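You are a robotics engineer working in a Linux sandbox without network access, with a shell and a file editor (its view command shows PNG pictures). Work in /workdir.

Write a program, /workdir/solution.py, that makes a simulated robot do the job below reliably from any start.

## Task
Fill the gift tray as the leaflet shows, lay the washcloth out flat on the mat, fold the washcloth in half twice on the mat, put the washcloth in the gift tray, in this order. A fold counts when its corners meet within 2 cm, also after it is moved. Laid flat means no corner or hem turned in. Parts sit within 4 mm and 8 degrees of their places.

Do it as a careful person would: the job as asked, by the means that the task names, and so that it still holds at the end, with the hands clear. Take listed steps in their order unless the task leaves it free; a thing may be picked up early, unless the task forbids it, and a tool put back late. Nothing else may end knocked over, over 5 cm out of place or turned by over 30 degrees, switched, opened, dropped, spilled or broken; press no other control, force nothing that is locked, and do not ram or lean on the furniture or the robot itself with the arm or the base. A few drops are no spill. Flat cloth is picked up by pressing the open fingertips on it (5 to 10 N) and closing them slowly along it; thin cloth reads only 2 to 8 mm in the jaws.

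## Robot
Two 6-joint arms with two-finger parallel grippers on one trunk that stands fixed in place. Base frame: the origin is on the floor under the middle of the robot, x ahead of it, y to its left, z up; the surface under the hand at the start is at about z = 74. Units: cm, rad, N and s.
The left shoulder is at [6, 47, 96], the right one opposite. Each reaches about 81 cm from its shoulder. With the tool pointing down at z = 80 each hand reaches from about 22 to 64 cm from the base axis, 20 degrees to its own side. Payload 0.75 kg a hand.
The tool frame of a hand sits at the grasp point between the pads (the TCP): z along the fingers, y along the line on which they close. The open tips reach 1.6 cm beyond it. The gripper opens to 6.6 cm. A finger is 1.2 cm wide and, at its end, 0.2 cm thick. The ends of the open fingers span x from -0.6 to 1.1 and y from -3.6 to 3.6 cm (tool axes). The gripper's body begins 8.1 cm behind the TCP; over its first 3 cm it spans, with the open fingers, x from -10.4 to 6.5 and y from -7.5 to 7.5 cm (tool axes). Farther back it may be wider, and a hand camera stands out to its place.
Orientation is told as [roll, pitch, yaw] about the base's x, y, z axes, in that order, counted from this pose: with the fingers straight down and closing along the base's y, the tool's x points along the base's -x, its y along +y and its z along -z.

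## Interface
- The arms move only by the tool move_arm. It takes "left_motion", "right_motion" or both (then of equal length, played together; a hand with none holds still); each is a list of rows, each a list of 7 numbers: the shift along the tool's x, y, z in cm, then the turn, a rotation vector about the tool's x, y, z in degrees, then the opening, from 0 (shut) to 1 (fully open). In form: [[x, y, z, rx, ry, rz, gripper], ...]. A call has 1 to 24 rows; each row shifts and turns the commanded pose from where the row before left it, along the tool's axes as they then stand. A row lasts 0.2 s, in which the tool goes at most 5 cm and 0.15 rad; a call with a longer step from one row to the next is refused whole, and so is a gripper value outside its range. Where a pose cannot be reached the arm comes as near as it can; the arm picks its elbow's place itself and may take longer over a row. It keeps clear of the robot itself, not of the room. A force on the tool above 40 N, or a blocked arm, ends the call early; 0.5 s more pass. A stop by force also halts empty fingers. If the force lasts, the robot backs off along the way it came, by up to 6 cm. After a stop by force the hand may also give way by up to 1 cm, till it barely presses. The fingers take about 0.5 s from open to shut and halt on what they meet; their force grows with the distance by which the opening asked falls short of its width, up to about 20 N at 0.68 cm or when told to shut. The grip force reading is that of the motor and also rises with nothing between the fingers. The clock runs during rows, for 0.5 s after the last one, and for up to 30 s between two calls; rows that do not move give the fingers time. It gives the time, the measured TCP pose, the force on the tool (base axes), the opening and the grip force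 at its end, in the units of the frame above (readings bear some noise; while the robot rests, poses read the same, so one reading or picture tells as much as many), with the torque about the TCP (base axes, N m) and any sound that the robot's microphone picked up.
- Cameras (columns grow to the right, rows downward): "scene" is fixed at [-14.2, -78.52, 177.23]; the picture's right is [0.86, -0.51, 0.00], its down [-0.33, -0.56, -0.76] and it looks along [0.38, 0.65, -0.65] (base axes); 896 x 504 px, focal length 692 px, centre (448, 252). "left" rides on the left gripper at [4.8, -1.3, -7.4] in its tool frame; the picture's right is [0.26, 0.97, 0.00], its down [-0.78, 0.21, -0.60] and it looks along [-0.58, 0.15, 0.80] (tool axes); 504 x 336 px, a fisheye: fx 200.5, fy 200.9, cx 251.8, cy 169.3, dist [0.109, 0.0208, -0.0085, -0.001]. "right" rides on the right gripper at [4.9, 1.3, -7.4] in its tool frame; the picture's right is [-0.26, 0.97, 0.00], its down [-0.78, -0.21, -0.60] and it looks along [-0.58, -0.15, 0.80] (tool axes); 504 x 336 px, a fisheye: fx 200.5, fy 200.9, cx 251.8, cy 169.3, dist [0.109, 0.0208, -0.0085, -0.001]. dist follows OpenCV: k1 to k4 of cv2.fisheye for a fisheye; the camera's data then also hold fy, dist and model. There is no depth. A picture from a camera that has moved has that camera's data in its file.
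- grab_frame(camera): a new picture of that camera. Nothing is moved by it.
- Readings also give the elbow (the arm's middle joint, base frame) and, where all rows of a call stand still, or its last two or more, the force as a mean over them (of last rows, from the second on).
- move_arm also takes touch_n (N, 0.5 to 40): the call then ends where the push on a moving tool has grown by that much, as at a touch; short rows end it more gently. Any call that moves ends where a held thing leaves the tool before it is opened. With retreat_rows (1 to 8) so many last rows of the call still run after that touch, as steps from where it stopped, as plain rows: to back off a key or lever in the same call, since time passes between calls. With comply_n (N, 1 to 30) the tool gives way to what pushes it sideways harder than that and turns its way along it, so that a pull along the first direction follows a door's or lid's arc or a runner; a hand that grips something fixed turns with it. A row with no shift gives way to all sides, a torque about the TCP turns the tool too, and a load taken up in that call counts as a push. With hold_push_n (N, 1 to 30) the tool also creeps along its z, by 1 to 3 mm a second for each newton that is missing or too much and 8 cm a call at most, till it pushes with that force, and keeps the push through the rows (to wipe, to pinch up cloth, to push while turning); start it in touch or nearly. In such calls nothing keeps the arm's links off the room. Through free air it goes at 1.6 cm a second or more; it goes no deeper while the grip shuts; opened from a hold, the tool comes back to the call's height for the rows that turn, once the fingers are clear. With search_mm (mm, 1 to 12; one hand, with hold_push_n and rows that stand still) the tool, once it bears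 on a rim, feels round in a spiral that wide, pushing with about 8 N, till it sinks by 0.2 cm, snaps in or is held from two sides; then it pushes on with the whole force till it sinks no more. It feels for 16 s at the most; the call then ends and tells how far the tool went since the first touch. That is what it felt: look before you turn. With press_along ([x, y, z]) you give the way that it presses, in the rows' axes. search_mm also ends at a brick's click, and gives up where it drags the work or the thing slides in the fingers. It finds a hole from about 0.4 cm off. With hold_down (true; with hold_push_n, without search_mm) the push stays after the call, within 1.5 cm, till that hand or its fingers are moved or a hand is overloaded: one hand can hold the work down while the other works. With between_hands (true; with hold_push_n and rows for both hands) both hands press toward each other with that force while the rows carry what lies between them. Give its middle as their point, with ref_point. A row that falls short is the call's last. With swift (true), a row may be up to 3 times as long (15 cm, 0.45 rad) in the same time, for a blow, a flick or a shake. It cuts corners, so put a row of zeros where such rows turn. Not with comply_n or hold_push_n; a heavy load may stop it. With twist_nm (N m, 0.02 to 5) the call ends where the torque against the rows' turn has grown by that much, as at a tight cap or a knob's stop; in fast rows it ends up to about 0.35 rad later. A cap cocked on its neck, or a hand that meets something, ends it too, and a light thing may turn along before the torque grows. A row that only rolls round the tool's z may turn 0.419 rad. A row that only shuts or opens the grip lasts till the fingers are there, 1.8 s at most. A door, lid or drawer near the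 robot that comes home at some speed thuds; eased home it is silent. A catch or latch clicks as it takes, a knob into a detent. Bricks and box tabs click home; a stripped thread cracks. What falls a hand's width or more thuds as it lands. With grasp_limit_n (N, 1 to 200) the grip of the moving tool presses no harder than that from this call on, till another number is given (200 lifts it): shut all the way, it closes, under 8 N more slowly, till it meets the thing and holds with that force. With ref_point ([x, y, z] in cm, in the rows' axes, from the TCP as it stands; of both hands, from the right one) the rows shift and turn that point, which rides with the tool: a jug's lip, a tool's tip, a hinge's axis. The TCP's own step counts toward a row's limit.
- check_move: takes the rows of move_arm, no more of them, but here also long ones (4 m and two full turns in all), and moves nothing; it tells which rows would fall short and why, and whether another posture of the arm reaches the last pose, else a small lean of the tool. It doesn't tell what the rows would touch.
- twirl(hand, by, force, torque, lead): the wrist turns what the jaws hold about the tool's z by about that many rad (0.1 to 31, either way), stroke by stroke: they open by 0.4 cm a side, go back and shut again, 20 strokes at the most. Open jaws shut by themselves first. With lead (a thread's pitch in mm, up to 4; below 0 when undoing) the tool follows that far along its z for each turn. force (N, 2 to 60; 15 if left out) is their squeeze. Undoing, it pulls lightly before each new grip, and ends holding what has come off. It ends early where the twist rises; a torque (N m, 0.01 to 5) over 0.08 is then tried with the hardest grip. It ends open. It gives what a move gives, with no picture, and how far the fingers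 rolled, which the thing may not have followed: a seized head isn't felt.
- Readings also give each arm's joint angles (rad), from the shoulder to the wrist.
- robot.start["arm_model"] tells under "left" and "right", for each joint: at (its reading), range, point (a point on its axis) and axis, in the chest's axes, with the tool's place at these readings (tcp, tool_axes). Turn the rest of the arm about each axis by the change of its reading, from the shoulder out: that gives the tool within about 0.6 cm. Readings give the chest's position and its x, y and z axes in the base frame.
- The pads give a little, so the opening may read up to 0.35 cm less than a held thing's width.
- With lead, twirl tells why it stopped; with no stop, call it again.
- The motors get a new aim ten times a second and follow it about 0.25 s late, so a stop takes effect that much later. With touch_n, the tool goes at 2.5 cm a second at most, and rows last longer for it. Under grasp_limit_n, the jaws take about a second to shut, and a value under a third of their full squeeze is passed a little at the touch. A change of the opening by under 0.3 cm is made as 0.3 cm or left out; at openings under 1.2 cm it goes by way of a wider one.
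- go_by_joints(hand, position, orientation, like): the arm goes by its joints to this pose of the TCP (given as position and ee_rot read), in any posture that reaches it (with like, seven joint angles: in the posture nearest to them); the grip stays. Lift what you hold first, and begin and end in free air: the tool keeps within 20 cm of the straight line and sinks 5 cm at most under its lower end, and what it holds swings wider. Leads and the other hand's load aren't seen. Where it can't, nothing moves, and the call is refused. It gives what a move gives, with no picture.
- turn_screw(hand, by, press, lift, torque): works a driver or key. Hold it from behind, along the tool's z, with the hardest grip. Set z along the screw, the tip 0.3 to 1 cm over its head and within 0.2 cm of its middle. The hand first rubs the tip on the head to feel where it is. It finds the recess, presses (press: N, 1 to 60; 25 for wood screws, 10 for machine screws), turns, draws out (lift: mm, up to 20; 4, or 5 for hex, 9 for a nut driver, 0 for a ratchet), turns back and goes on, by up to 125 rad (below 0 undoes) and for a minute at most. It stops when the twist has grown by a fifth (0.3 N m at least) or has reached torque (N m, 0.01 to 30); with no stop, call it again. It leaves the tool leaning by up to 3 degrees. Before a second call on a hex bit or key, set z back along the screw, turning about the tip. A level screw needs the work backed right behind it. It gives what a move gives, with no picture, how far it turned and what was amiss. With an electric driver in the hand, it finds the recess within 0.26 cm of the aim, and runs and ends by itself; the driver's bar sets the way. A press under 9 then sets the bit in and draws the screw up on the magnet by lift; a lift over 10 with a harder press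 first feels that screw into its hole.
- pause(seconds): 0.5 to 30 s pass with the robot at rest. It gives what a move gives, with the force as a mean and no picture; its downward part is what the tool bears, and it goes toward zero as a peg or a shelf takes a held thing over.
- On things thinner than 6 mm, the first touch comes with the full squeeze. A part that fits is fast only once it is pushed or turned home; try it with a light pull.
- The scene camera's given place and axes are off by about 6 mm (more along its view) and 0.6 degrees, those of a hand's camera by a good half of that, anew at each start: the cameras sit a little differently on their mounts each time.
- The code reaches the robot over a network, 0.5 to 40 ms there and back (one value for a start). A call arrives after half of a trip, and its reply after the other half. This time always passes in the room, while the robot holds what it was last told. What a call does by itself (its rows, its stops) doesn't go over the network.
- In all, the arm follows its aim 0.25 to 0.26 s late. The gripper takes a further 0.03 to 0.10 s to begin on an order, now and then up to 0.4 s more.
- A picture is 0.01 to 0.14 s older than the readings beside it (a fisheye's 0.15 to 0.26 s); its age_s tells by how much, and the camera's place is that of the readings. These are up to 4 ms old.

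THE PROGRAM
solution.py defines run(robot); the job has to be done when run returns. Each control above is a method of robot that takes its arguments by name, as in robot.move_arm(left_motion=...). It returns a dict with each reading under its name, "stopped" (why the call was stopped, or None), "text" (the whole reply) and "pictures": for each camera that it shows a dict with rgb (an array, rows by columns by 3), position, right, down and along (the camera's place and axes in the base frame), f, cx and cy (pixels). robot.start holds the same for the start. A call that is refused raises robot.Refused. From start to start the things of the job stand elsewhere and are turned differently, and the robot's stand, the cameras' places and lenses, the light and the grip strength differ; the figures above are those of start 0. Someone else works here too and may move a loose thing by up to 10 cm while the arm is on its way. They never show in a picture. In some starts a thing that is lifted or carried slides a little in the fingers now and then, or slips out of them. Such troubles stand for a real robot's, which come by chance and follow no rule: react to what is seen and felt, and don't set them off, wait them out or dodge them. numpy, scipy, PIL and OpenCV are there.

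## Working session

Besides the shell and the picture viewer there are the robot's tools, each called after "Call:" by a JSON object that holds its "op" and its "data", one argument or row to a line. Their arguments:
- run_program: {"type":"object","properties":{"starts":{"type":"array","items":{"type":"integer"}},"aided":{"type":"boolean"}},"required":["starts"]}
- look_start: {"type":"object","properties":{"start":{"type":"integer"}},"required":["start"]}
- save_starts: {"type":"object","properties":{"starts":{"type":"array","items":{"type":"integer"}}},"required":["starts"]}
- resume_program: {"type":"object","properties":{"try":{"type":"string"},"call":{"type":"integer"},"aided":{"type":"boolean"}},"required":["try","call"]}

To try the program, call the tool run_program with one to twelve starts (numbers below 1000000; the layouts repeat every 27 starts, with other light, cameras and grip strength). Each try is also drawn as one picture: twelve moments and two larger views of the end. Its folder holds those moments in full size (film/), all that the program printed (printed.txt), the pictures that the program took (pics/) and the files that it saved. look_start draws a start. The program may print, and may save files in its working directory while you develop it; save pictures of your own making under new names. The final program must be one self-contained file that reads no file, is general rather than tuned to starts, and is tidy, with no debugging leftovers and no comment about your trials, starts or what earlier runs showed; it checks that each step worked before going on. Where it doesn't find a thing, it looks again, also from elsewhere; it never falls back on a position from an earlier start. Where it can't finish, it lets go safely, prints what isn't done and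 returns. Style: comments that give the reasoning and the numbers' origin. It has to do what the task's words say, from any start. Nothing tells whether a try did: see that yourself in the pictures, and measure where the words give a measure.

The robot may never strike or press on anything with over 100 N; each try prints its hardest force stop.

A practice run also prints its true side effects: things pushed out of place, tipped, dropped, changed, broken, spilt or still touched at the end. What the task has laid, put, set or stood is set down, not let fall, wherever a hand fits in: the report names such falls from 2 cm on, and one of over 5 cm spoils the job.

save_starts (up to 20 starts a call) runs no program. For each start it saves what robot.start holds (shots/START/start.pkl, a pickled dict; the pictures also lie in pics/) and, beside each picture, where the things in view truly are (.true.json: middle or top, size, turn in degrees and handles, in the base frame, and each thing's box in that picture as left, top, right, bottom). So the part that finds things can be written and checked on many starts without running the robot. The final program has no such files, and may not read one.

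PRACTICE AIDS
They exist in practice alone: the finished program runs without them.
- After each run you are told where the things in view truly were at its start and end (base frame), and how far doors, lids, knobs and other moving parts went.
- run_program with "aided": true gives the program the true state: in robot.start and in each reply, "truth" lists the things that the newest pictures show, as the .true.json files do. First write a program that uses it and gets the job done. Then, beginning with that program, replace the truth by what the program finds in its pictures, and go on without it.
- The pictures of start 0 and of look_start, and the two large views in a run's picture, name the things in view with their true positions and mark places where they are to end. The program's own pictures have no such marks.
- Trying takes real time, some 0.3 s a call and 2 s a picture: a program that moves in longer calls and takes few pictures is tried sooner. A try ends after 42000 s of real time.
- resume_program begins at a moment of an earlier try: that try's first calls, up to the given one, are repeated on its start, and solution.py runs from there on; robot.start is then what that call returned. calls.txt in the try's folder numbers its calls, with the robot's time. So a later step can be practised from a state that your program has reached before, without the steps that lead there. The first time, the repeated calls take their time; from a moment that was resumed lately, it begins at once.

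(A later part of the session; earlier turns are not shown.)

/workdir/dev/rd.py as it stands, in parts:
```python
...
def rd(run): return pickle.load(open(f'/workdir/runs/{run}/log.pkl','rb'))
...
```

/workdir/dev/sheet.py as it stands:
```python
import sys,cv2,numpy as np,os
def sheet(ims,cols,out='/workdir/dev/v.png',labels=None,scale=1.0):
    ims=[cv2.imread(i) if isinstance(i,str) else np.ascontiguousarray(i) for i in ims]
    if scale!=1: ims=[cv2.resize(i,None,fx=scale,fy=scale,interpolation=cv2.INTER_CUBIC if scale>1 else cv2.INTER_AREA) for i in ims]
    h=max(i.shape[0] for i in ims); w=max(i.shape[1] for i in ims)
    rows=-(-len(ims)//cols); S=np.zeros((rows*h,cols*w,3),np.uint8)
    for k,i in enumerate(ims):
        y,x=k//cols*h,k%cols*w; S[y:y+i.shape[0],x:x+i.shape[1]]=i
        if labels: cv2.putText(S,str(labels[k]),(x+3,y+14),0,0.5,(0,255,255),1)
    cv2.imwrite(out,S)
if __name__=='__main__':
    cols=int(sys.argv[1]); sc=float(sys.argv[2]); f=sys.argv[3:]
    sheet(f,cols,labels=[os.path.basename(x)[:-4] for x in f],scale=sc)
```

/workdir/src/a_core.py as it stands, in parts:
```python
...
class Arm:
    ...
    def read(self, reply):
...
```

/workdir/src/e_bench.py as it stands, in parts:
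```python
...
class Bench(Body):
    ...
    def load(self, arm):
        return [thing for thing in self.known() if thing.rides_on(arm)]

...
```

```bash
cd /workdir
cat dev/t_nud.py | head -30; python3 - <<'EOF'
exec(open('/workdir/dev/rd.py').read())
np.set_printoptions(precision=1,suppress=True,linewidth=220)
for f in sorted(glob.glob('/workdir/runs/024*/log.pkl')):
    log=pickle.load(open(f,'rb')); cur={}
    for n,k,r in log:
        if n=='note' and k['tag']=='state' and k['name']=='nudge' and k['kind']=='strip':
            C=np.array(k['C'])[k['order']]; cur[k['phase']]=(C,k)
            if k['phase']=='done':
                C0=cur['before'][0]; out=k['out']; near=k['near']; far=[h for h in k['shift'] if h!=near][0]
                s=f"{f.split('/')[3][-3:]} c{k['c']:4.1f} z{k['z']:4.1f} p{k['pinch']} "
                for h,(lo,up) in((near,(0,3)),(far,(1,2))):
                    s+=f"| w0 {(C0[up]-C0[lo])@out:4.1f} cmd {k['shift'][h]@out:4.1f} F{cur['pressed'][1]['F'][h][2]:3.0f} "
                    for ph in('pressed','shut','shifted','done'):
                        if ph in cur: D=cur[ph][0]-C0; s+=f"{ph[:3]} {D[lo]@out:4.1f},{D[up]@out:4.1f} "
                    if k['pinch']: s+=f"w{cur['shut'][1]['w'][h]:.2f}"
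                print(s); cur={}
EOF
```

```text
exec(open('/workdir/dev/rd.py').read())
rows=[]
for run in sorted(glob.glob(f'/workdir/runs/{sys.argv[1]}_start*')):
    log=rd(run.split('/')[-1]); cur={}
    for n,k,r in log:
        if n=='note' and k['tag']=='state' and k['name']=='nudge':
            if k['phase']=='before': cur={}
            cur[k['phase']]=k
            if k['phase']=='done': rows.append((run[-3:],cur))
pickle.dump(rows,open(f'/workdir/dev/cache_nudge{sys.argv[1]}.pkl','wb'))
def ab(k): C=k['C'][k['order']]; A=np.c_[k['way'],k['out']]; return np.array([(C[3]-C[0])@A,(C[2]-C[1])@A])
for run,c in sorted(rows,key=lambda r:(r[1]['done']['kind'],r[1]['done']['pinch'],r[1]['done']['c'],r[1]['done']['z'])):
    b,d=c['before'],c['done']; A=np.c_[b['way'],b['out']]
    if b['kind']=='strip':
        hs=[b['near'],'left' if b['near']=='right' else 'right']
        cmd=np.array([b['shift'][h]@b['out'] for h in hs]); act=np.array([(c['shifted']['tips'][h]-c['pressed']['tips'][h])@b['out'] for h in hs])
        z=np.array([c['pressed']['tips'][h][2]-MAT_TOP for h in hs]); low=(d['C']-b['C'])[b['order'][:2]]@b['out']
        print(run,'c',b['c'],'z',b['z'],'P'*b['pinch'],z.round(1),'cmd',cmd.round(1),'act',act.round(1),'| was',ab(b)[:,1].round(1),'press',(ab(c['pressed'])-ab(b))[:,1].round(1),'shift',(ab(c['shifted'])-ab(c['pressed']))[:,1].round(1),'total',(ab(d)-ab(b))[:,1].round(1),'s %.1f>%.1f'%(ab(b)[:,0].mean(),ab(d)[:,0].mean()),'low',low.round(1))
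    else:
        h=list(b['shift'])[0]; o=[b['order'][i] for i in(1,2,3,0)]
        print(run,'PK c',b['c'],'z',b['z'],'P'*b['pinch'],'%.1f'%(c['pressed']['tips'][h][2]-MAT_TOP),'cmd',(b['shift'][h]@A).round(1),'act',((c['shifted']['tips'][h]-c['pressed']['tips'][h])@A).round(1),'| OB,IB,IT,OT',((d['C']-b['C'])[o]@A).round(1).tolist(),'gap %.1f>%.1f'%tuple(cdist(k['C'][:,:2],k['C'][:,:2]).max() for k in(b,d)))
271 c 2.5 z 1.2 p0 | w0  1.5 cmd -0.3 F  0 pre  0.0, 0.0 shi  0.0,-0.2 don  0.0,-0.2 | w0 -1.8 cmd  0.6 F  3 pre  0.0,-0.1 shi  0.0,-0.1 don  0.1, 0.1 
271 c10.0 z 0.6 p0 | w0  1.3 cmd -0.9 F  2 pre -0.0, 0.1 shi -0.7,-0.8 don -0.7,-0.7 | w0 -1.8 cmd  0.4 F  6 pre  0.1,-0.1 shi  0.1, 0.0 don  0.2, 0.2 
271 c 2.5 z 0.6 p0 | w0  1.3 cmd -0.1 F  1 pre  0.0,-0.1 shi -0.1,-0.2 don  0.3, 0.1 | w0 -1.8 cmd  0.7 F  3 pre -0.4,-0.6 shi -0.2,-0.2 don -0.1,-0.1 
271 c 2.5 z 0.6 p0 | w0  1.2 cmd -0.3 F  3 pre  0.0, 0.0 shu  0.5, 0.6 shi  0.0, 0.0 don  0.1, 0.1 | w0  0.2 cmd -1.1 F  1 pre  0.0, 0.0 shu -0.2,-0.9 shi -0.3,-0.5 don -0.3,-0.4 
280 c 2.5 z 0.6 p0 | w0  1.7 cmd -0.6 F  4 pre -0.4,-0.4 shi -0.9,-0.9 don -0.8,-0.8 | w0 -0.9 cmd -0.2 F  2 pre  0.0, 0.0 shi -0.0, 0.0 don -0.0, 0.1 
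280 c10.0 z 0.1 p0 | w0  0.8 cmd  0.4 F 10 pre  0.0,-0.1 shu -2.7,-1.7 shi  0.0,-0.1 don  0.5, 0.5 | w0 -2.1 cmd  1.0 F  7 pre  0.0,-0.3 shu -1.6,-0.4 shi  0.2, 0.0 don  0.8, 0.7 
280 c 2.5 z 0.1 p0 | w0  0.8 cmd -0.4 F  7 pre -0.2,-0.2 shi -0.4,-0.4 don -0.4,-0.4 | w0 -2.2 cmd  0.8 F  5 pre -0.5,-0.6 shi -0.4,-0.4 don -0.2,-0.1 
280 c 2.5 z 1.2 p0 | w0  0.8 cmd  0.4 F  0 pre  0.0, 0.0 shi  0.0, 0.0 don  0.0, 0.0 | w0 -2.1 cmd  1.0 F  2 pre  0.0, 0.0 shi  0.1, 0.1 don  0.1, 0.1 
280 c10.0 z 0.6 p0 | w0  0.8 cmd  0.5 F  5 pre  0.0,-0.1 shi  0.0,-0.1 don -0.1, 0.0 | w0 -2.1 cmd  1.8 F  5 pre  0.0,-0.1 shi  1.1, 1.1 don  1.2, 1.2 
280 c 2.5 z 0.6 p0 | w0  0.9 cmd  0.3 F  2 pre -0.4,-0.4 shi -0.3,-0.3 don -0.3,-0.3 | w0 -2.1 cmd  1.0 F  6 pre  0.0, 0.0 shi  0.0, 0.0 don  0.0, 0.1 
280 c11.0 z-0.1 p1 | w0  0.9 cmd  1.1 F 13 pre -0.1,-0.4 shu -0.3,-0.2 shi  0.1, 0.2 don  0.3, 0.4 w0.00| w0 -2.0 cmd  1.7 F 12 pre  0.0, 0.0 shu -0.1, 0.4 shi  0.5, 1.5 don  0.7, 1.9 w0.35
280 c 4.0 z 0.9 p0 | w0  1.0 cmd  0.1 F  1 pre -0.1,-0.1 shi  0.1, 0.1 don  0.3, 0.3 | w0 -0.8 cmd -0.1 F  2 pre -0.1, 0.0 shi -0.2,-0.2 don -0.3,-0.2 
282 c10.0 z 0.6 p0 | w0  1.2 cmd  0.1 F  4 pre  0.0,-0.1 shi  0.0,-0.2 don  0.2, 0.1 | w0 -2.6 cmd  1.7 F  5 pre -0.1,-0.1 shi  1.1, 1.1 don  1.4, 1.5 
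282 c 2.5 z 0.6 p0 | w0  1.1 cmd  0.1 F  2 pre -0.1,-0.1 shi  0.1, 0.1 don  0.2, 0.2 | w0 -2.5 cmd  1.3 F  4 pre  0.0,-0.1 shi  0.3, 0.4 don  0.4, 0.5 
283 c 4.0 z 0.9 p0 | w0  1.2 cmd -0.0 F  1 pre  0.0, 0.0 shi  0.1, 0.1 don  0.4, 0.3 | w0 -1.9 cmd  0.8 F  3 pre  0.0, 0.0 shi  0.1, 0.2 don  0.2, 0.3 
283 c10.0 z 0.1 p0 | w0  1.1 cmd  0.9 F 11 pre  0.0, 0.0 shi  0.0, 0.0 don  0.7, 0.7 | w0 -1.8 cmd  1.5 F  9 pre -0.1,-0.2 shi  0.5, 0.4 don  1.0, 0.9 
283 c 2.5 z 0.1 p0 | w0  1.1 cmd  0.0 F  4 pre -0.3,-0.4 shi -0.3,-0.4 don -0.1,-0.2 | w0 -1.9 cmd  0.8 F  9 pre -0.2,-0.3 shi -0.2,-0.3 don  0.1, 0.1 
283 c 2.5 z 1.2 p0 | w0  1.0 cmd -0.6 F  1 pre  0.0, 0.0 shi -0.3,-0.5 don -0.3,-0.5 | w0 -2.0 cmd  0.5 F  0 pre  0.0,-0.1 shi  0.0, 0.0 don  0.0, 0.0 
283 c10.0 z 0.6 p0 | w0  0.8 cmd  0.3 F  5 pre  0.0, 0.0 shi  0.0, 0.0 don  0.2, 0.2 | w0 -2.0 cmd  0.9 F  4 pre  0.1,-0.0 shi  0.3, 0.3 don  0.3, 0.3 
283 c 2.5 z 0.6 p0 | w0  0.8 cmd  0.4 F  4 pre -0.4,-0.4 shi -0.4,-0.3 don -0.3,-0.2 | w0 -2.0 cmd  1.8 F  2 pre -0.2,-0.2 shi  0.8, 0.9 don  0.9, 1.0 
283 c11.0 z-0.1 p1 | w0  0.9 cmd  0.2 F 17 pre -0.1,-0.2 shu -0.0,-0.7 shi  0.4,-0.2 don  0.6, 0.6 w0.35| w0 -1.9 cmd  0.8 F 10 pre  0.0,-0.1 shu -0.0,-0.5 shi  0.2,-0.1 don  0.2,-0.0 w0.13
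283 c 2.5 z 1.2 p0 | w0  1.1 cmd  0.1 F  1 pre  0.0, 0.0 shi  0.0, 0.0 don  0.1, 0.1 | w0 -2.0 cmd  0.9 F  2 pre  0.0, 0.0 shi  0.3, 0.4 don  0.5, 0.6 
283 c10.0 z 0.6 p0 | w0  1.1 cmd  0.2 F  5 pre  0.0,-0.1 shi -0.1,-0.1 don  0.0,-0.1 | w0 -1.9 cmd  1.7 F  3 pre  0.0,-0.0 shi  1.0, 1.0 don  1.3, 1.3 
283 c 2.5 z 0.6 p0 | w0  1.0 cmd  0.2 F  2 pre -0.4,-0.4 shi -0.7,-0.6 don -0.4,-0.3 | w0 -1.9 cmd  0.8 F  4 pre  0.0,-0.1 shi  0.0, 0.0 don  0.1, 0.1 
283 c11.0 z-0.1 p1 | w0  1.1 cmd  1.0 F 14 pre -0.1,-0.2 shu  0.1,-0.6 shi  0.6, 1.2 don  0.7, 1.7 w0.43| w0 -1.9 cmd  1.6 F 11 pre -0.2,-0.3 shu -0.5,-1.5 shi  0.5, 0.1 don  0.8, 0.9 w0.85
283 c 4.0 z 0.9 p0 | w0  2.1 cmd -0.8 F  1 pre  0.0, 0.0 shi -0.8,-0.7 don -0.8,-0.7 | w0 -1.8 cmd  0.6 F  2 pre  0.0, 0.1 shi  0.2, 0.4 don  0.3, 0.4 
283 c10.0 z 0.1 p0 | w0  2.2 cmd -1.6 F 13 pre  0.0,-0.1 shi -1.8,-2.0 don -2.0,-2.0 | w0 -1.7 cmd  0.2 F  9 pre -0.1, 0.0 shi -0.2,-0.2 don  0.0, 0.1 
283 c 2.5 z 0.1 p0 | w0  2.2 cmd -0.9 F  4 pre -0.8,-0.7 shi -1.3,-1.2 don -1.3,-1.1 | w0 -1.6 cmd  0.4 F  2 pre -0.2, 0.0 shi  0.2, 0.5 don  0.3, 0.6 
293 c 2.5 z 0.6 p0 | w0  0.6 cmd  1.3 F  2 pre  0.0, 0.0 shi  0.8, 0.7 don  1.0, 1.0 | w0 -2.1 cmd  1.8 F  3 pre  0.1, 0.0 shi  1.4, 1.3 don  1.6, 1.6 
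296 c 2.5 z 0.1 p0 | w0  1.5 cmd -0.3 F  9 pre  0.0,-0.1 shi -0.2,-0.3 don -0.1,-0.2 | w0 -2.0 cmd  0.8 F  2 pre -0.1, 0.0 shi  0.2, 0.2 don  0.4, 0.5 
296 c 2.5 z 1.2 p0 | w0  1.4 cmd -1.0 F  2 pre  0.0, 0.0 shi -0.4,-0.8 don -0.4,-0.8 | w0 -1.9 cmd  0.4 F  2 pre  0.0, 0.0 shi  0.0, 0.0 don  0.0, 0.0 
296 c10.0 z 0.6 p0 | w0  1.0 cmd  0.1 F  5 pre  0.0, 0.0 shi  0.0, 0.0 don  0.2, 0.3 | w0 -1.9 cmd  0.8 F  2 pre  0.1, 0.1 shi  0.3, 0.3 don  0.3, 0.4 
296 c 2.5 z 0.6 p0 | w0  1.1 cmd  0.2 F  1 pre -0.2,-0.3 shi  0.0,-0.1 don  0.1, 0.1 | w0 -1.8 cmd  1.7 F  5 pre  0.1, 0.0 shi  0.5, 0.5 don  0.6, 0.5 
296 c11.0 z-0.1 p1 | w0  1.1 cmd  0.1 F 18 pre  0.0,-0.2 shu -0.1,-0.8 shi  0.5,-0.5 don  0.7, 0.3 w0.62| w0 -1.9 cmd  0.8 F  9 pre -0.1,-0.1 shu -0.2,-0.2 shi  0.1, 0.1 don  0.3, 0.2 w0.00
296 c 4.0 z 0.9 p0 | w0  0.7 cmd  1.3 F  2 pre -0.5,-0.5 shi  0.6, 0.7 don  0.6, 0.8 | w0 -2.0 cmd  1.7 F  2 pre  0.0, 0.0 shi  1.0, 1.1 don  1.0, 1.1 
296 c10.0 z 0.1 p0 | w0  0.9 cmd  0.2 F 19 pre  0.0,-0.1 shi  0.0,-0.1 don  0.2, 0.1 | w0 -1.9 cmd  0.8 F 12 pre  0.1, 0.0 shi  0.1, 0.1 don  0.4, 0.4 
296 c 2.5 z 0.6 p0 | w0  0.9 cmd  0.2 F  3 pre  0.0, 0.0 shi  0.0, 0.0 don  0.0, 0.0 | w0 -1.7 cmd  0.6 F  5 pre -0.1,-0.3 shi  0.0,-0.2 don  0.0,-0.1 
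296 c10.0 z 0.1 p0 | w0  0.9 cmd  0.1 F 15 pre  0.0,-0.1 shu -1.0,-0.9 shi -0.3,-0.4 don -0.1,-0.2 | w0 -1.3 cmd  0.2 F 11 pre  0.0,-0.1 shu  0.1,-0.4 shi  0.0,-0.1 don  0.3, 0.3 
296 c 2.5 z 0.1 p0 | w0  0.8 cmd -0.5 F  6 pre  0.0, 0.0 shi -0.1,-0.1 don -0.1,-0.1 | w0 -1.3 cmd -0.0 F  3 pre -0.4,-0.6 shi -0.2,-0.3 don  0.1, 0.1 
296 c 2.5 z 1.2 p0 | w0  0.8 cmd  0.2 F  2 pre  0.0, 0.0 shi  0.0, 0.0 don  0.0, 0.0 | w0 -1.3 cmd  0.3 F  0 pre  0.0, 0.0 shi  0.0, 0.0 don  0.1, 0.1 
296 c10.0 z 0.6 p0 | w0  0.8 cmd  0.3 F 10 pre  0.0,-0.1 shi  0.0, 0.0 don  0.2, 0.1 | w0 -1.3 cmd  1.3 F  6 pre  0.0, 0.0 shi  0.8, 0.8 don  0.9, 0.9 
296 c 2.5 z 0.6 p0 | w0  0.7 cmd  0.3 F  1 pre  0.0, 0.0 shi  0.2, 0.2 don  0.3, 0.3 | w0 -1.3 cmd  0.3 F  3 pre -0.5,-0.6 shi -0.6,-0.6 don -0.5,-0.5 
```

```bash
cd /workdir; python3 - <<'EOF'
exec(open('/workdir/dev/rd.py').read())
np.set_printoptions(precision=1,suppress=True,linewidth=220)
for f in sorted(glob.glob('/workdir/runs/02[0-5]*/log.pkl')):
    log=pickle.load(open(f,'rb')); on=0
    for n,k,r in log:
        if n=='note' and k['tag']=='say':
            t=k['text']
            if t.startswith('UNFOLD'): on=1; print(f.split('/')[3],k['n'],'UNFOLD')
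            elif on and t.startswith('flat?'): on=0; print('      ',t[:60])
            elif on and t[:4] in('pinc','LOST','pair','one '): print('      ',t[:150])
EOF
```

```text
020_start190 200 UNFOLD
       pinch right off [ 0.21 -0.03 -0.52] F [-1.3 -2.   3.9] w 0.34 lean 0
       flat? [16.68 20.53 34.32 20.68] 2.79 416 [ 32.1  -14.26  51.
020_start191 220 UNFOLD
       pinch right off [-0.19 -0.01 -0.83] F [-0.8 -1.   1.8] w 0.0 lean 0
       LOST the right hand missed the cloth
       flat? [14.27 11.95 15.09 13.48] 1.39 181 [ 39.04 -12.29  47.
020_start199 190 UNFOLD
       pinch right off [ 0.09 -0.   -0.68] F [0.7 0.2 1.4] w 0.0 lean 0
       LOST the right hand missed the cloth
       flat? [12.58 19.1  23.56 23.28] 2.6 351 [ 30.36 -15.79  47.1
020_start200 263 UNFOLD
       pinch right off [ 0.12  0.17 -0.33] F [-1.1 -0.6  9. ] w 0.43 lean 0
       flat? [11.43 14.06 31.83 26.17] 4.08 302 [ 39.05 -16.08  49.
020_start202 289 UNFOLD
       pinch right off [ 0.12  0.08 -0.65] F [-1.1  0.   5.2] w 0.0 lean 0
       LOST the right hand missed the cloth
       flat? [11.29 17.05 20.76 15.56] 3.33 228 [ 26.42  -5.55  37.
020_start208 239 UNFOLD
       pinch right off [ 0.1   0.17 -0.69] F [0.4 0.1 2.5] w 0.33 lean 0
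       flat? [30.74 14.38 28.86 15.49] 1.09 441 [ 24.99 -16.74  38.
022_start217 205 UNFOLD
       pinch left off [ 0.15 -0.34 -0.24] F [-4.6  4.   5.5] w 0.41 lean 24
       flat? [16.52 28.62 34.89 14.38] 5.32 403 [ 32.38   0.18  30.
022_start218 154 UNFOLD
       pinch left off [ 0.19 -0.06 -0.32] F [0. 1. 6.] w 0.42 lean 0
       LOST a hand was stopped on its way
       flat? [26.86 13.98 18.35 11.98] 2.6 256 [31.31 -3.41 45.29 -
022_start227 176 UNFOLD
       pinch left off [ 0.03 -0.08 -0.52] F [-1.7  3.7  5.2] w 0.66 lean 0
       flat? [36.43  0.37 35.69  6.81] 19.75 473 [ 35.03 -28.47  34
022_start231 219 UNFOLD
       pinch left off [ 0.01 -0.38 -0.  ] F [-4.3  4.1  4. ] w 0.14 lean 30
       flat? [ 5.36 19.41 16.33 22.84] 3.51 206 [38.81 -9.06 58.2  
022_start233 213 UNFOLD
       pinch left off [-0.17  0.21 -0.37] F [-1.8  2.6  4.7] w 0.38 lean 0
       flat? [21.79  7.92 49.92 30.82] 10.14 410 [ 30.51 -15.24  32
022_start234 184 UNFOLD
       pinch left off [-0.23 -0.16 -0.27] F [-3.8  3.9 13.5] w 0.54 lean 0
       LOST a hand was stopped on its way
       flat? [12.72 15.61 15.55 14.24] 0.9 208 [30.37  1.03 45.77 -
022_start242 229 UNFOLD
       pinch left off [ 0.29 -0.17 -0.06] F [ 0.5  2.  10.2] w 0.07 lean 0
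       LOST unfold missed
       flat? [13.24 16.05 13.92 14.46] 0.89 205 [30.94 -2.9  46.97 
023_start244 219 UNFOLD
       pinch left off [ 0.22 -0.21 -0.09] F [-0.9  2.8 10. ] w 0.61 lean 0
       flat? [29.15 27.36 15.69 19.66] 3.79 453 [ 29.01 -24.98  51.
023_start245 209 UNFOLD
       pinch left off [ 0.01 -0.19  0.13] F [-2.6  3.9 11.5] w 0.68 lean 0
       flat? [33.2  10.25 32.08 19.12] 1.77 443 [ 30.95 -21.79  40.
023_start253 194 UNFOLD
       pinch left off [ 0.19 -0.37  0.18] F [-1.6  4.  15.7] w 0.44 lean 0
       flat? [29.94 20.13 27.67 18.33] 3.87 445 [ 30.61 -27.35  46.
023_start254 181 UNFOLD
       pinch left off [ 0.16 -0.31 -0.08] F [-2.4  4.5  7.5] w 0.48 lean 0
       flat? [45.49 21.45 19.29 12.67] 6.32 336 [ 28.34 -30.84  43.
023_start256 196 UNFOLD
       pinch right off [ 0.12  0.25 -0.09] F [-3.6 -4.6  9. ] w 0.42 lean 0
       flat? [33.72 26.34 12.38 37.26] 4.72 610 [ 27.83  -8.4   53.
023_start258 207 UNFOLD
       pinch left off [-0.01 -0.19 -0.02] F [-4.2  5.9 14. ] w 0.11 lean 0
       LOST unfold missed
       flat? [18.91 16.07 14.06 15.21] 1.6 252 [29.35 -7.82 44.18 -
023_start269 193 UNFOLD
       pinch left off [ 0.22 -0.2  -0.32] F [-0.5 -0.6  7.6] w 0.42 lean 0
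       flat? [32.85 24.27 27.89 17.61] 4.69 446 [ 29.83 -29.96  46.
024_start271 172 UNFOLD
       pair 1.54 [29.64  6.33] sq 0.10 cost 0.00 [ 32.21 -21.67] sq 0.57 cost 0.00
       pinch left off [ 0.22 -0.25  0.06] F [-2.8  1.9 12. ] w 0.8 lean 0
       pinch right off [ 0.32  0.35 -0.09] F [ 0.4 -1.  13. ] w 0.67 lean 0
       flat? [36.73 28.96 19.59 19.71] 6.07 547 [ 31.58  -5.41  55.
024_start271 367 UNFOLD
       pair 1.91 [31.68  8.57] sq 0.69 cost 0.00 [ 30.42 -20.41] sq 0.27 cost 0.00
       pinch left off [ 0.3  -0.15  0.09] F [-0.2  3.3 11.3] w 0.38 lean 0
       pinch right off [ 0.23  0.1  -0.12] F [-2.2 -3.1 15.5] w 0.73 lean 0
       LOST a hand was stopped on its way
       flat? [17.47 14.62 16.53  8.88] 2.0 193 [27.56  5.63 42.17  
024_start271 522 UNFOLD
024_start280 162 UNFOLD
       pair 1.57 [32.01  8.12] sq 0.35 cost 0.00 [ 31.46 -20.75] sq 0.27 cost 0.00
       pinch left off [-0.   -0.21 -0.05] F [-1.9  2.  10.9] w 0.61 lean 0
       pinch right off [-0.07 -0.03 -0.08] F [-3.9 -5.  18.2] w 0.78 lean 0
       flat? [26.67 11.9  31.04 26.38] 3.91 522 [ 50.4  -18.87  62.
024_start280 427 UNFOLD
       pair 0.0
       one hand left [23.91  8.81] 0.48
       pinch left off [ 0.28 -0.28  0.04] F [-0.7  2.9 14. ] w 0.35 lean 0
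       flat? [47.98 20.42 17.51 20.47] 6.7 427 [ 33.35 -24.91  47.6
024_start282 481 UNFOLD
       pair 1.5 [30.48  3.67] sq 0.36 cost 0.00 [ 34.12 -24.54] sq 0.26 cost 0.00
       pinch right off [ 0.21  0.36 -0.  ] F [-5.3 -5.2 23.1] w 0.54 lean 0
       pinch left off [-0.13  0.06 -0.06] F [-1.6  2.5 13.1] w 0.76 lean 0
       flat? [26.68 30.26 31.89 12.74] 2.79 564 [ 35.54 -11.47  60.
024_start283 212 UNFOLD
       pair 1.69 [30.88 22.53] sq 0.50 cost 0.00 [26.89 -5.83] sq 0.27 cost 0.00
       pinch left off [ 0.05 -0.31  0.04] F [-5.3  4.3 19.8] w 0.64 lean 0
       pinch right off [0.31 0.28 0.07] F [-0.6 -2.7 10.4] w 0.48 lean 0
       flat? [29.64 23.57 28.89 23.96] 1.29 688 [ 34.8  -15.91  58.
024_start283 419 UNFOLD
       pair 0.0
       one hand right [25.51 -2.67] 0.0
       pinch right off [-0.03  0.17  0.14] F [-2.  -2.8 12.6] w 0.41 lean 0
       flat? [33.71 18.32 26.56 21.16] 2.65 518 [ 36.68 -12.82  55.
024_start291 455 UNFOLD
       pair 0.0
       one hand right [ 39.95 -62.97] 0.12
       pinch right off [-0.07 -0.35 -0.01] F [-8.4  3.1 23.8] w 0.84 lean 0
       flat? [18.35 17.42 33.1  18.7 ] 5.27 329 [ 33.65 -10.85  49.
024_start293 511 UNFOLD
       pair 1.65 [29.94 21.84] sq 0.50 cost 0.00 [28.22 -6.82] sq 0.22 cost 0.00
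       pinch left off [-0.    0.09 -0.02] F [-3.1  4.5 18.4] w 0.63 lean 0
       pinch right off [0.23 0.18 0.03] F [ 0.4 -2.9 10.2] w 0.4 lean 0
       LOST a hand was stopped on its way
       flat? [29.99 15.04 29.43 14.99] 0.88 444 [27.53 -7.69 42.56 
024_start296 294 UNFOLD
       pair 1.54 [27.24  6.74] sq 0.30 cost 0.00 [ 29.92 -21.71] sq 0.34 cost 0.00
       pinch right off [0.22 0.11 0.01] F [-3.5 -5.8 22. ] w 0.36 lean 0
       pinch left off [ 0.13 -0.35 -0.01] F [-1.   1.8 11.1] w 0.41 lean 0
       flat? [30.05 29.89 28.88 29.44] 0.46 871 [ 32.71 -20.3   62.
024_start296 377 UNFOLD
       pair 1.1 [31.98  8.77] sq 0.07 cost 0.00 [ 31.02 -21.79] sq 0.44 cost 0.00
       pinch left off [ 0.21 -0.22 -0.02] F [-2.7  2.3 13. ] w 0.64 lean 0
       pinch right off [-0.02  0.08 -0.  ] F [-4.5 -2.7 18.8] w 0.63 lean 0
       flat? [29.57 29.81 29.18 29.2 ] 0.46 864 [ 28.14 -17.    57.
024_start296 476 UNFOLD
025_start307 272 UNFOLD
       pair 0.0
       one hand left [28.46  5.04] 0.26
       pinch left off [ 0.08 -0.26  0.07] F [-2.5  5.  15.5] w 0.41 lean 0
       flat? [35.09 31.31 17.08 25.27] 7.61 484 [ 32.62 -30.16  47.
025_start307 352 UNFOLD
       pair 0.0
       one hand right [ 32.9  -20.47] 0.79
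       pinch right off [ 0.2   0.04 -0.11] F [-3.8 -3.4 14.2] w 0.39 lean 0
025_start310 489 UNFOLD
025_start314 323 UNFOLD
       pair 0.0
       one hand left [29.33  7.51] 0.41
       pinch left off [ 0.25 -0.53  0.07] F [-4.3  5.1 11.2] w 0.64 lean 0
       flat? [36.19 21.17 30.59 37.43] 8.73 647 [ 33.61 -29.07  45.
025_start314 407 UNFOLD
```

```bash
cd /workdir; python3 - <<'EOF'
exec(open('/workdir/dev/rd.py').read())
np.set_printoptions(precision=1,suppress=True,linewidth=220)
for run,lo,hi in(('025_start314',374,384),('025_start310',173,183),('025_start316',141,151),('025_start308',143,153),('025_start307',115,124),('025_start307',321,331)):
    log=rd(run); c=0; print(run)
    for n,k,r in log:
        if n not in('note','start'):
            c+=1
            if lo<=c<=hi and n=='move_arm' and c in(hi-3,hi-1,hi): print(c,round(r['time']),np.array(r['left_joint angles'])[[0,1,3,4,5,6]],np.array(r['right_joint angles'])[[0,1,3,4,5,6]],np.degrees(r['left_ee_rot']),np.degrees(r['right_ee_rot']))
EOF
```

```text
025_start314
381 622 [0.8 0.7 1.5 0.  0.8 2.4] [ 0.7  0.8  1.4  0.   0.9 -1. ] [-1.4  2.9 94.6] [-0.5 -1.1 95.4]
383 631 [ 1.2  0.4  1.6 -0.4  1.2 -0.1] [ 0.8  0.3  1.6  0.2  1.3 -0.8] [ 21.4   4.1 -81.5] [12.  -2.  88.6]
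384 636 [ 1.6  0.2  2.  -0.9  1.  -2.7] [ 0.9  0.3  1.7  0.4  1.4 -0.8] [-44.    2.9  82.7] [24.9 -3.5 89. ]
025_start310
180 253 [ 0.8  0.8  1.5 -0.1  0.9 -0.9] [ 0.8  0.7  1.5 -0.   0.9  2.4] [  3.4   3.3 -99.9] [  3.2   1.5 -91.3]
182 261 [ 0.9  0.2  1.8 -0.1  1.1 -0.8] [ 1.3  0.6  1.4 -0.6  1.4  0. ] [  3.7   2.5 -95.7] [-30.4   7.7  77.6]
183 266 [ 1.1  0.   2.  -0.1  1.  -0.6] [ 1.7  0.4  1.9 -1.2  1.2 -2.5] [  4.5  -0.5 -96.5] [ 60.4   2.2 -81.3]
025_start316
148 195 [1.  1.1 0.8 0.1 1.1 2.4] [ 0.4  0.5  2.   0.   0.6 -1.1] [-2.7 11.3 85.2] [-2.3 -1.4 88.3]
150 204 [ 1.3  0.8  0.8 -0.6  1.4 -0.2] [ 0.6 -0.   2.1  0.   1.1 -1. ] [ 34.2   5.2 -90.7] [-0.7 -1.7 87.7]
151 209 [ 1.6  0.8  1.3 -1.2  1.3 -2.8] [ 0.7 -0.2  2.3  0.   1.  -0.9] [-67.1  -1.7  84.3] [-0.6 -3.4 88. ]
025_start308
150 214 [0.9 0.9 1.2 0.  1.1 2.4] [0.6 0.6 1.8 0.  0.8 2.2] [ 0.6  2.8 92.3] [  0.9   1.  -89.2]
152 219 [1.1 0.4 1.6 0.  1.2 2.7] [ 0.9 -0.   2.1  0.   1.   2.5] [ 1.1  1.7 90.8] [ -0.6   1.1 -89.8]
153 222 [0.8 1.  1.  0.  1.2 2.4] [0.6 0.6 1.6 0.  0.9 2.1] [ 1.1  2.6 90.6] [  0.1   0.8 -89.8]
025_start307
121 150 [ 0.8  0.7  1.4  0.1  0.9 -0.9] [ 0.7  0.7  1.6  0.1  0.9 -0.8] [ -1.3  -5.2 -93. ] [ 1.4 -2.3 86.9]
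123 158 [ 0.8  0.5  1.3  0.1  1.3 -0.9] [ 0.7  0.5  1.4  0.1  1.3 -0.8] [ -2.6  -5.  -94.5] [ 2.4 -2.2 87.6]
124 161 [ 1.5  0.5  1.9 -1.1  1.2  0.6] [ 0.9  0.1  2.   0.1  1.1 -0.6] [ 59.    6.9 -90.6] [ 2.2 -2.1 84.1]
025_start307
328 530 [0.8 0.7 1.5 0.1 0.9 2.3] [ 0.7  0.7  1.6  0.1  0.8 -0.9] [ 1.1  5.5 88.1] [ 1.  -2.9 86.9]
330 539 [ 1.2  0.4  1.6 -0.3  1.2 -0.4] [ 0.7  0.3  1.6  0.2  1.3 -0.9] [ 16.    9.6 -97.9] [14.9 -4.1 87.4]
331 544 [ 1.5  0.3  1.8 -0.8  1.1 -2.9] [ 0.8  0.2  1.8  0.4  1.4 -0.9] [-39.4  -1.1  84.1] [27.  -3.7 85.4]
```

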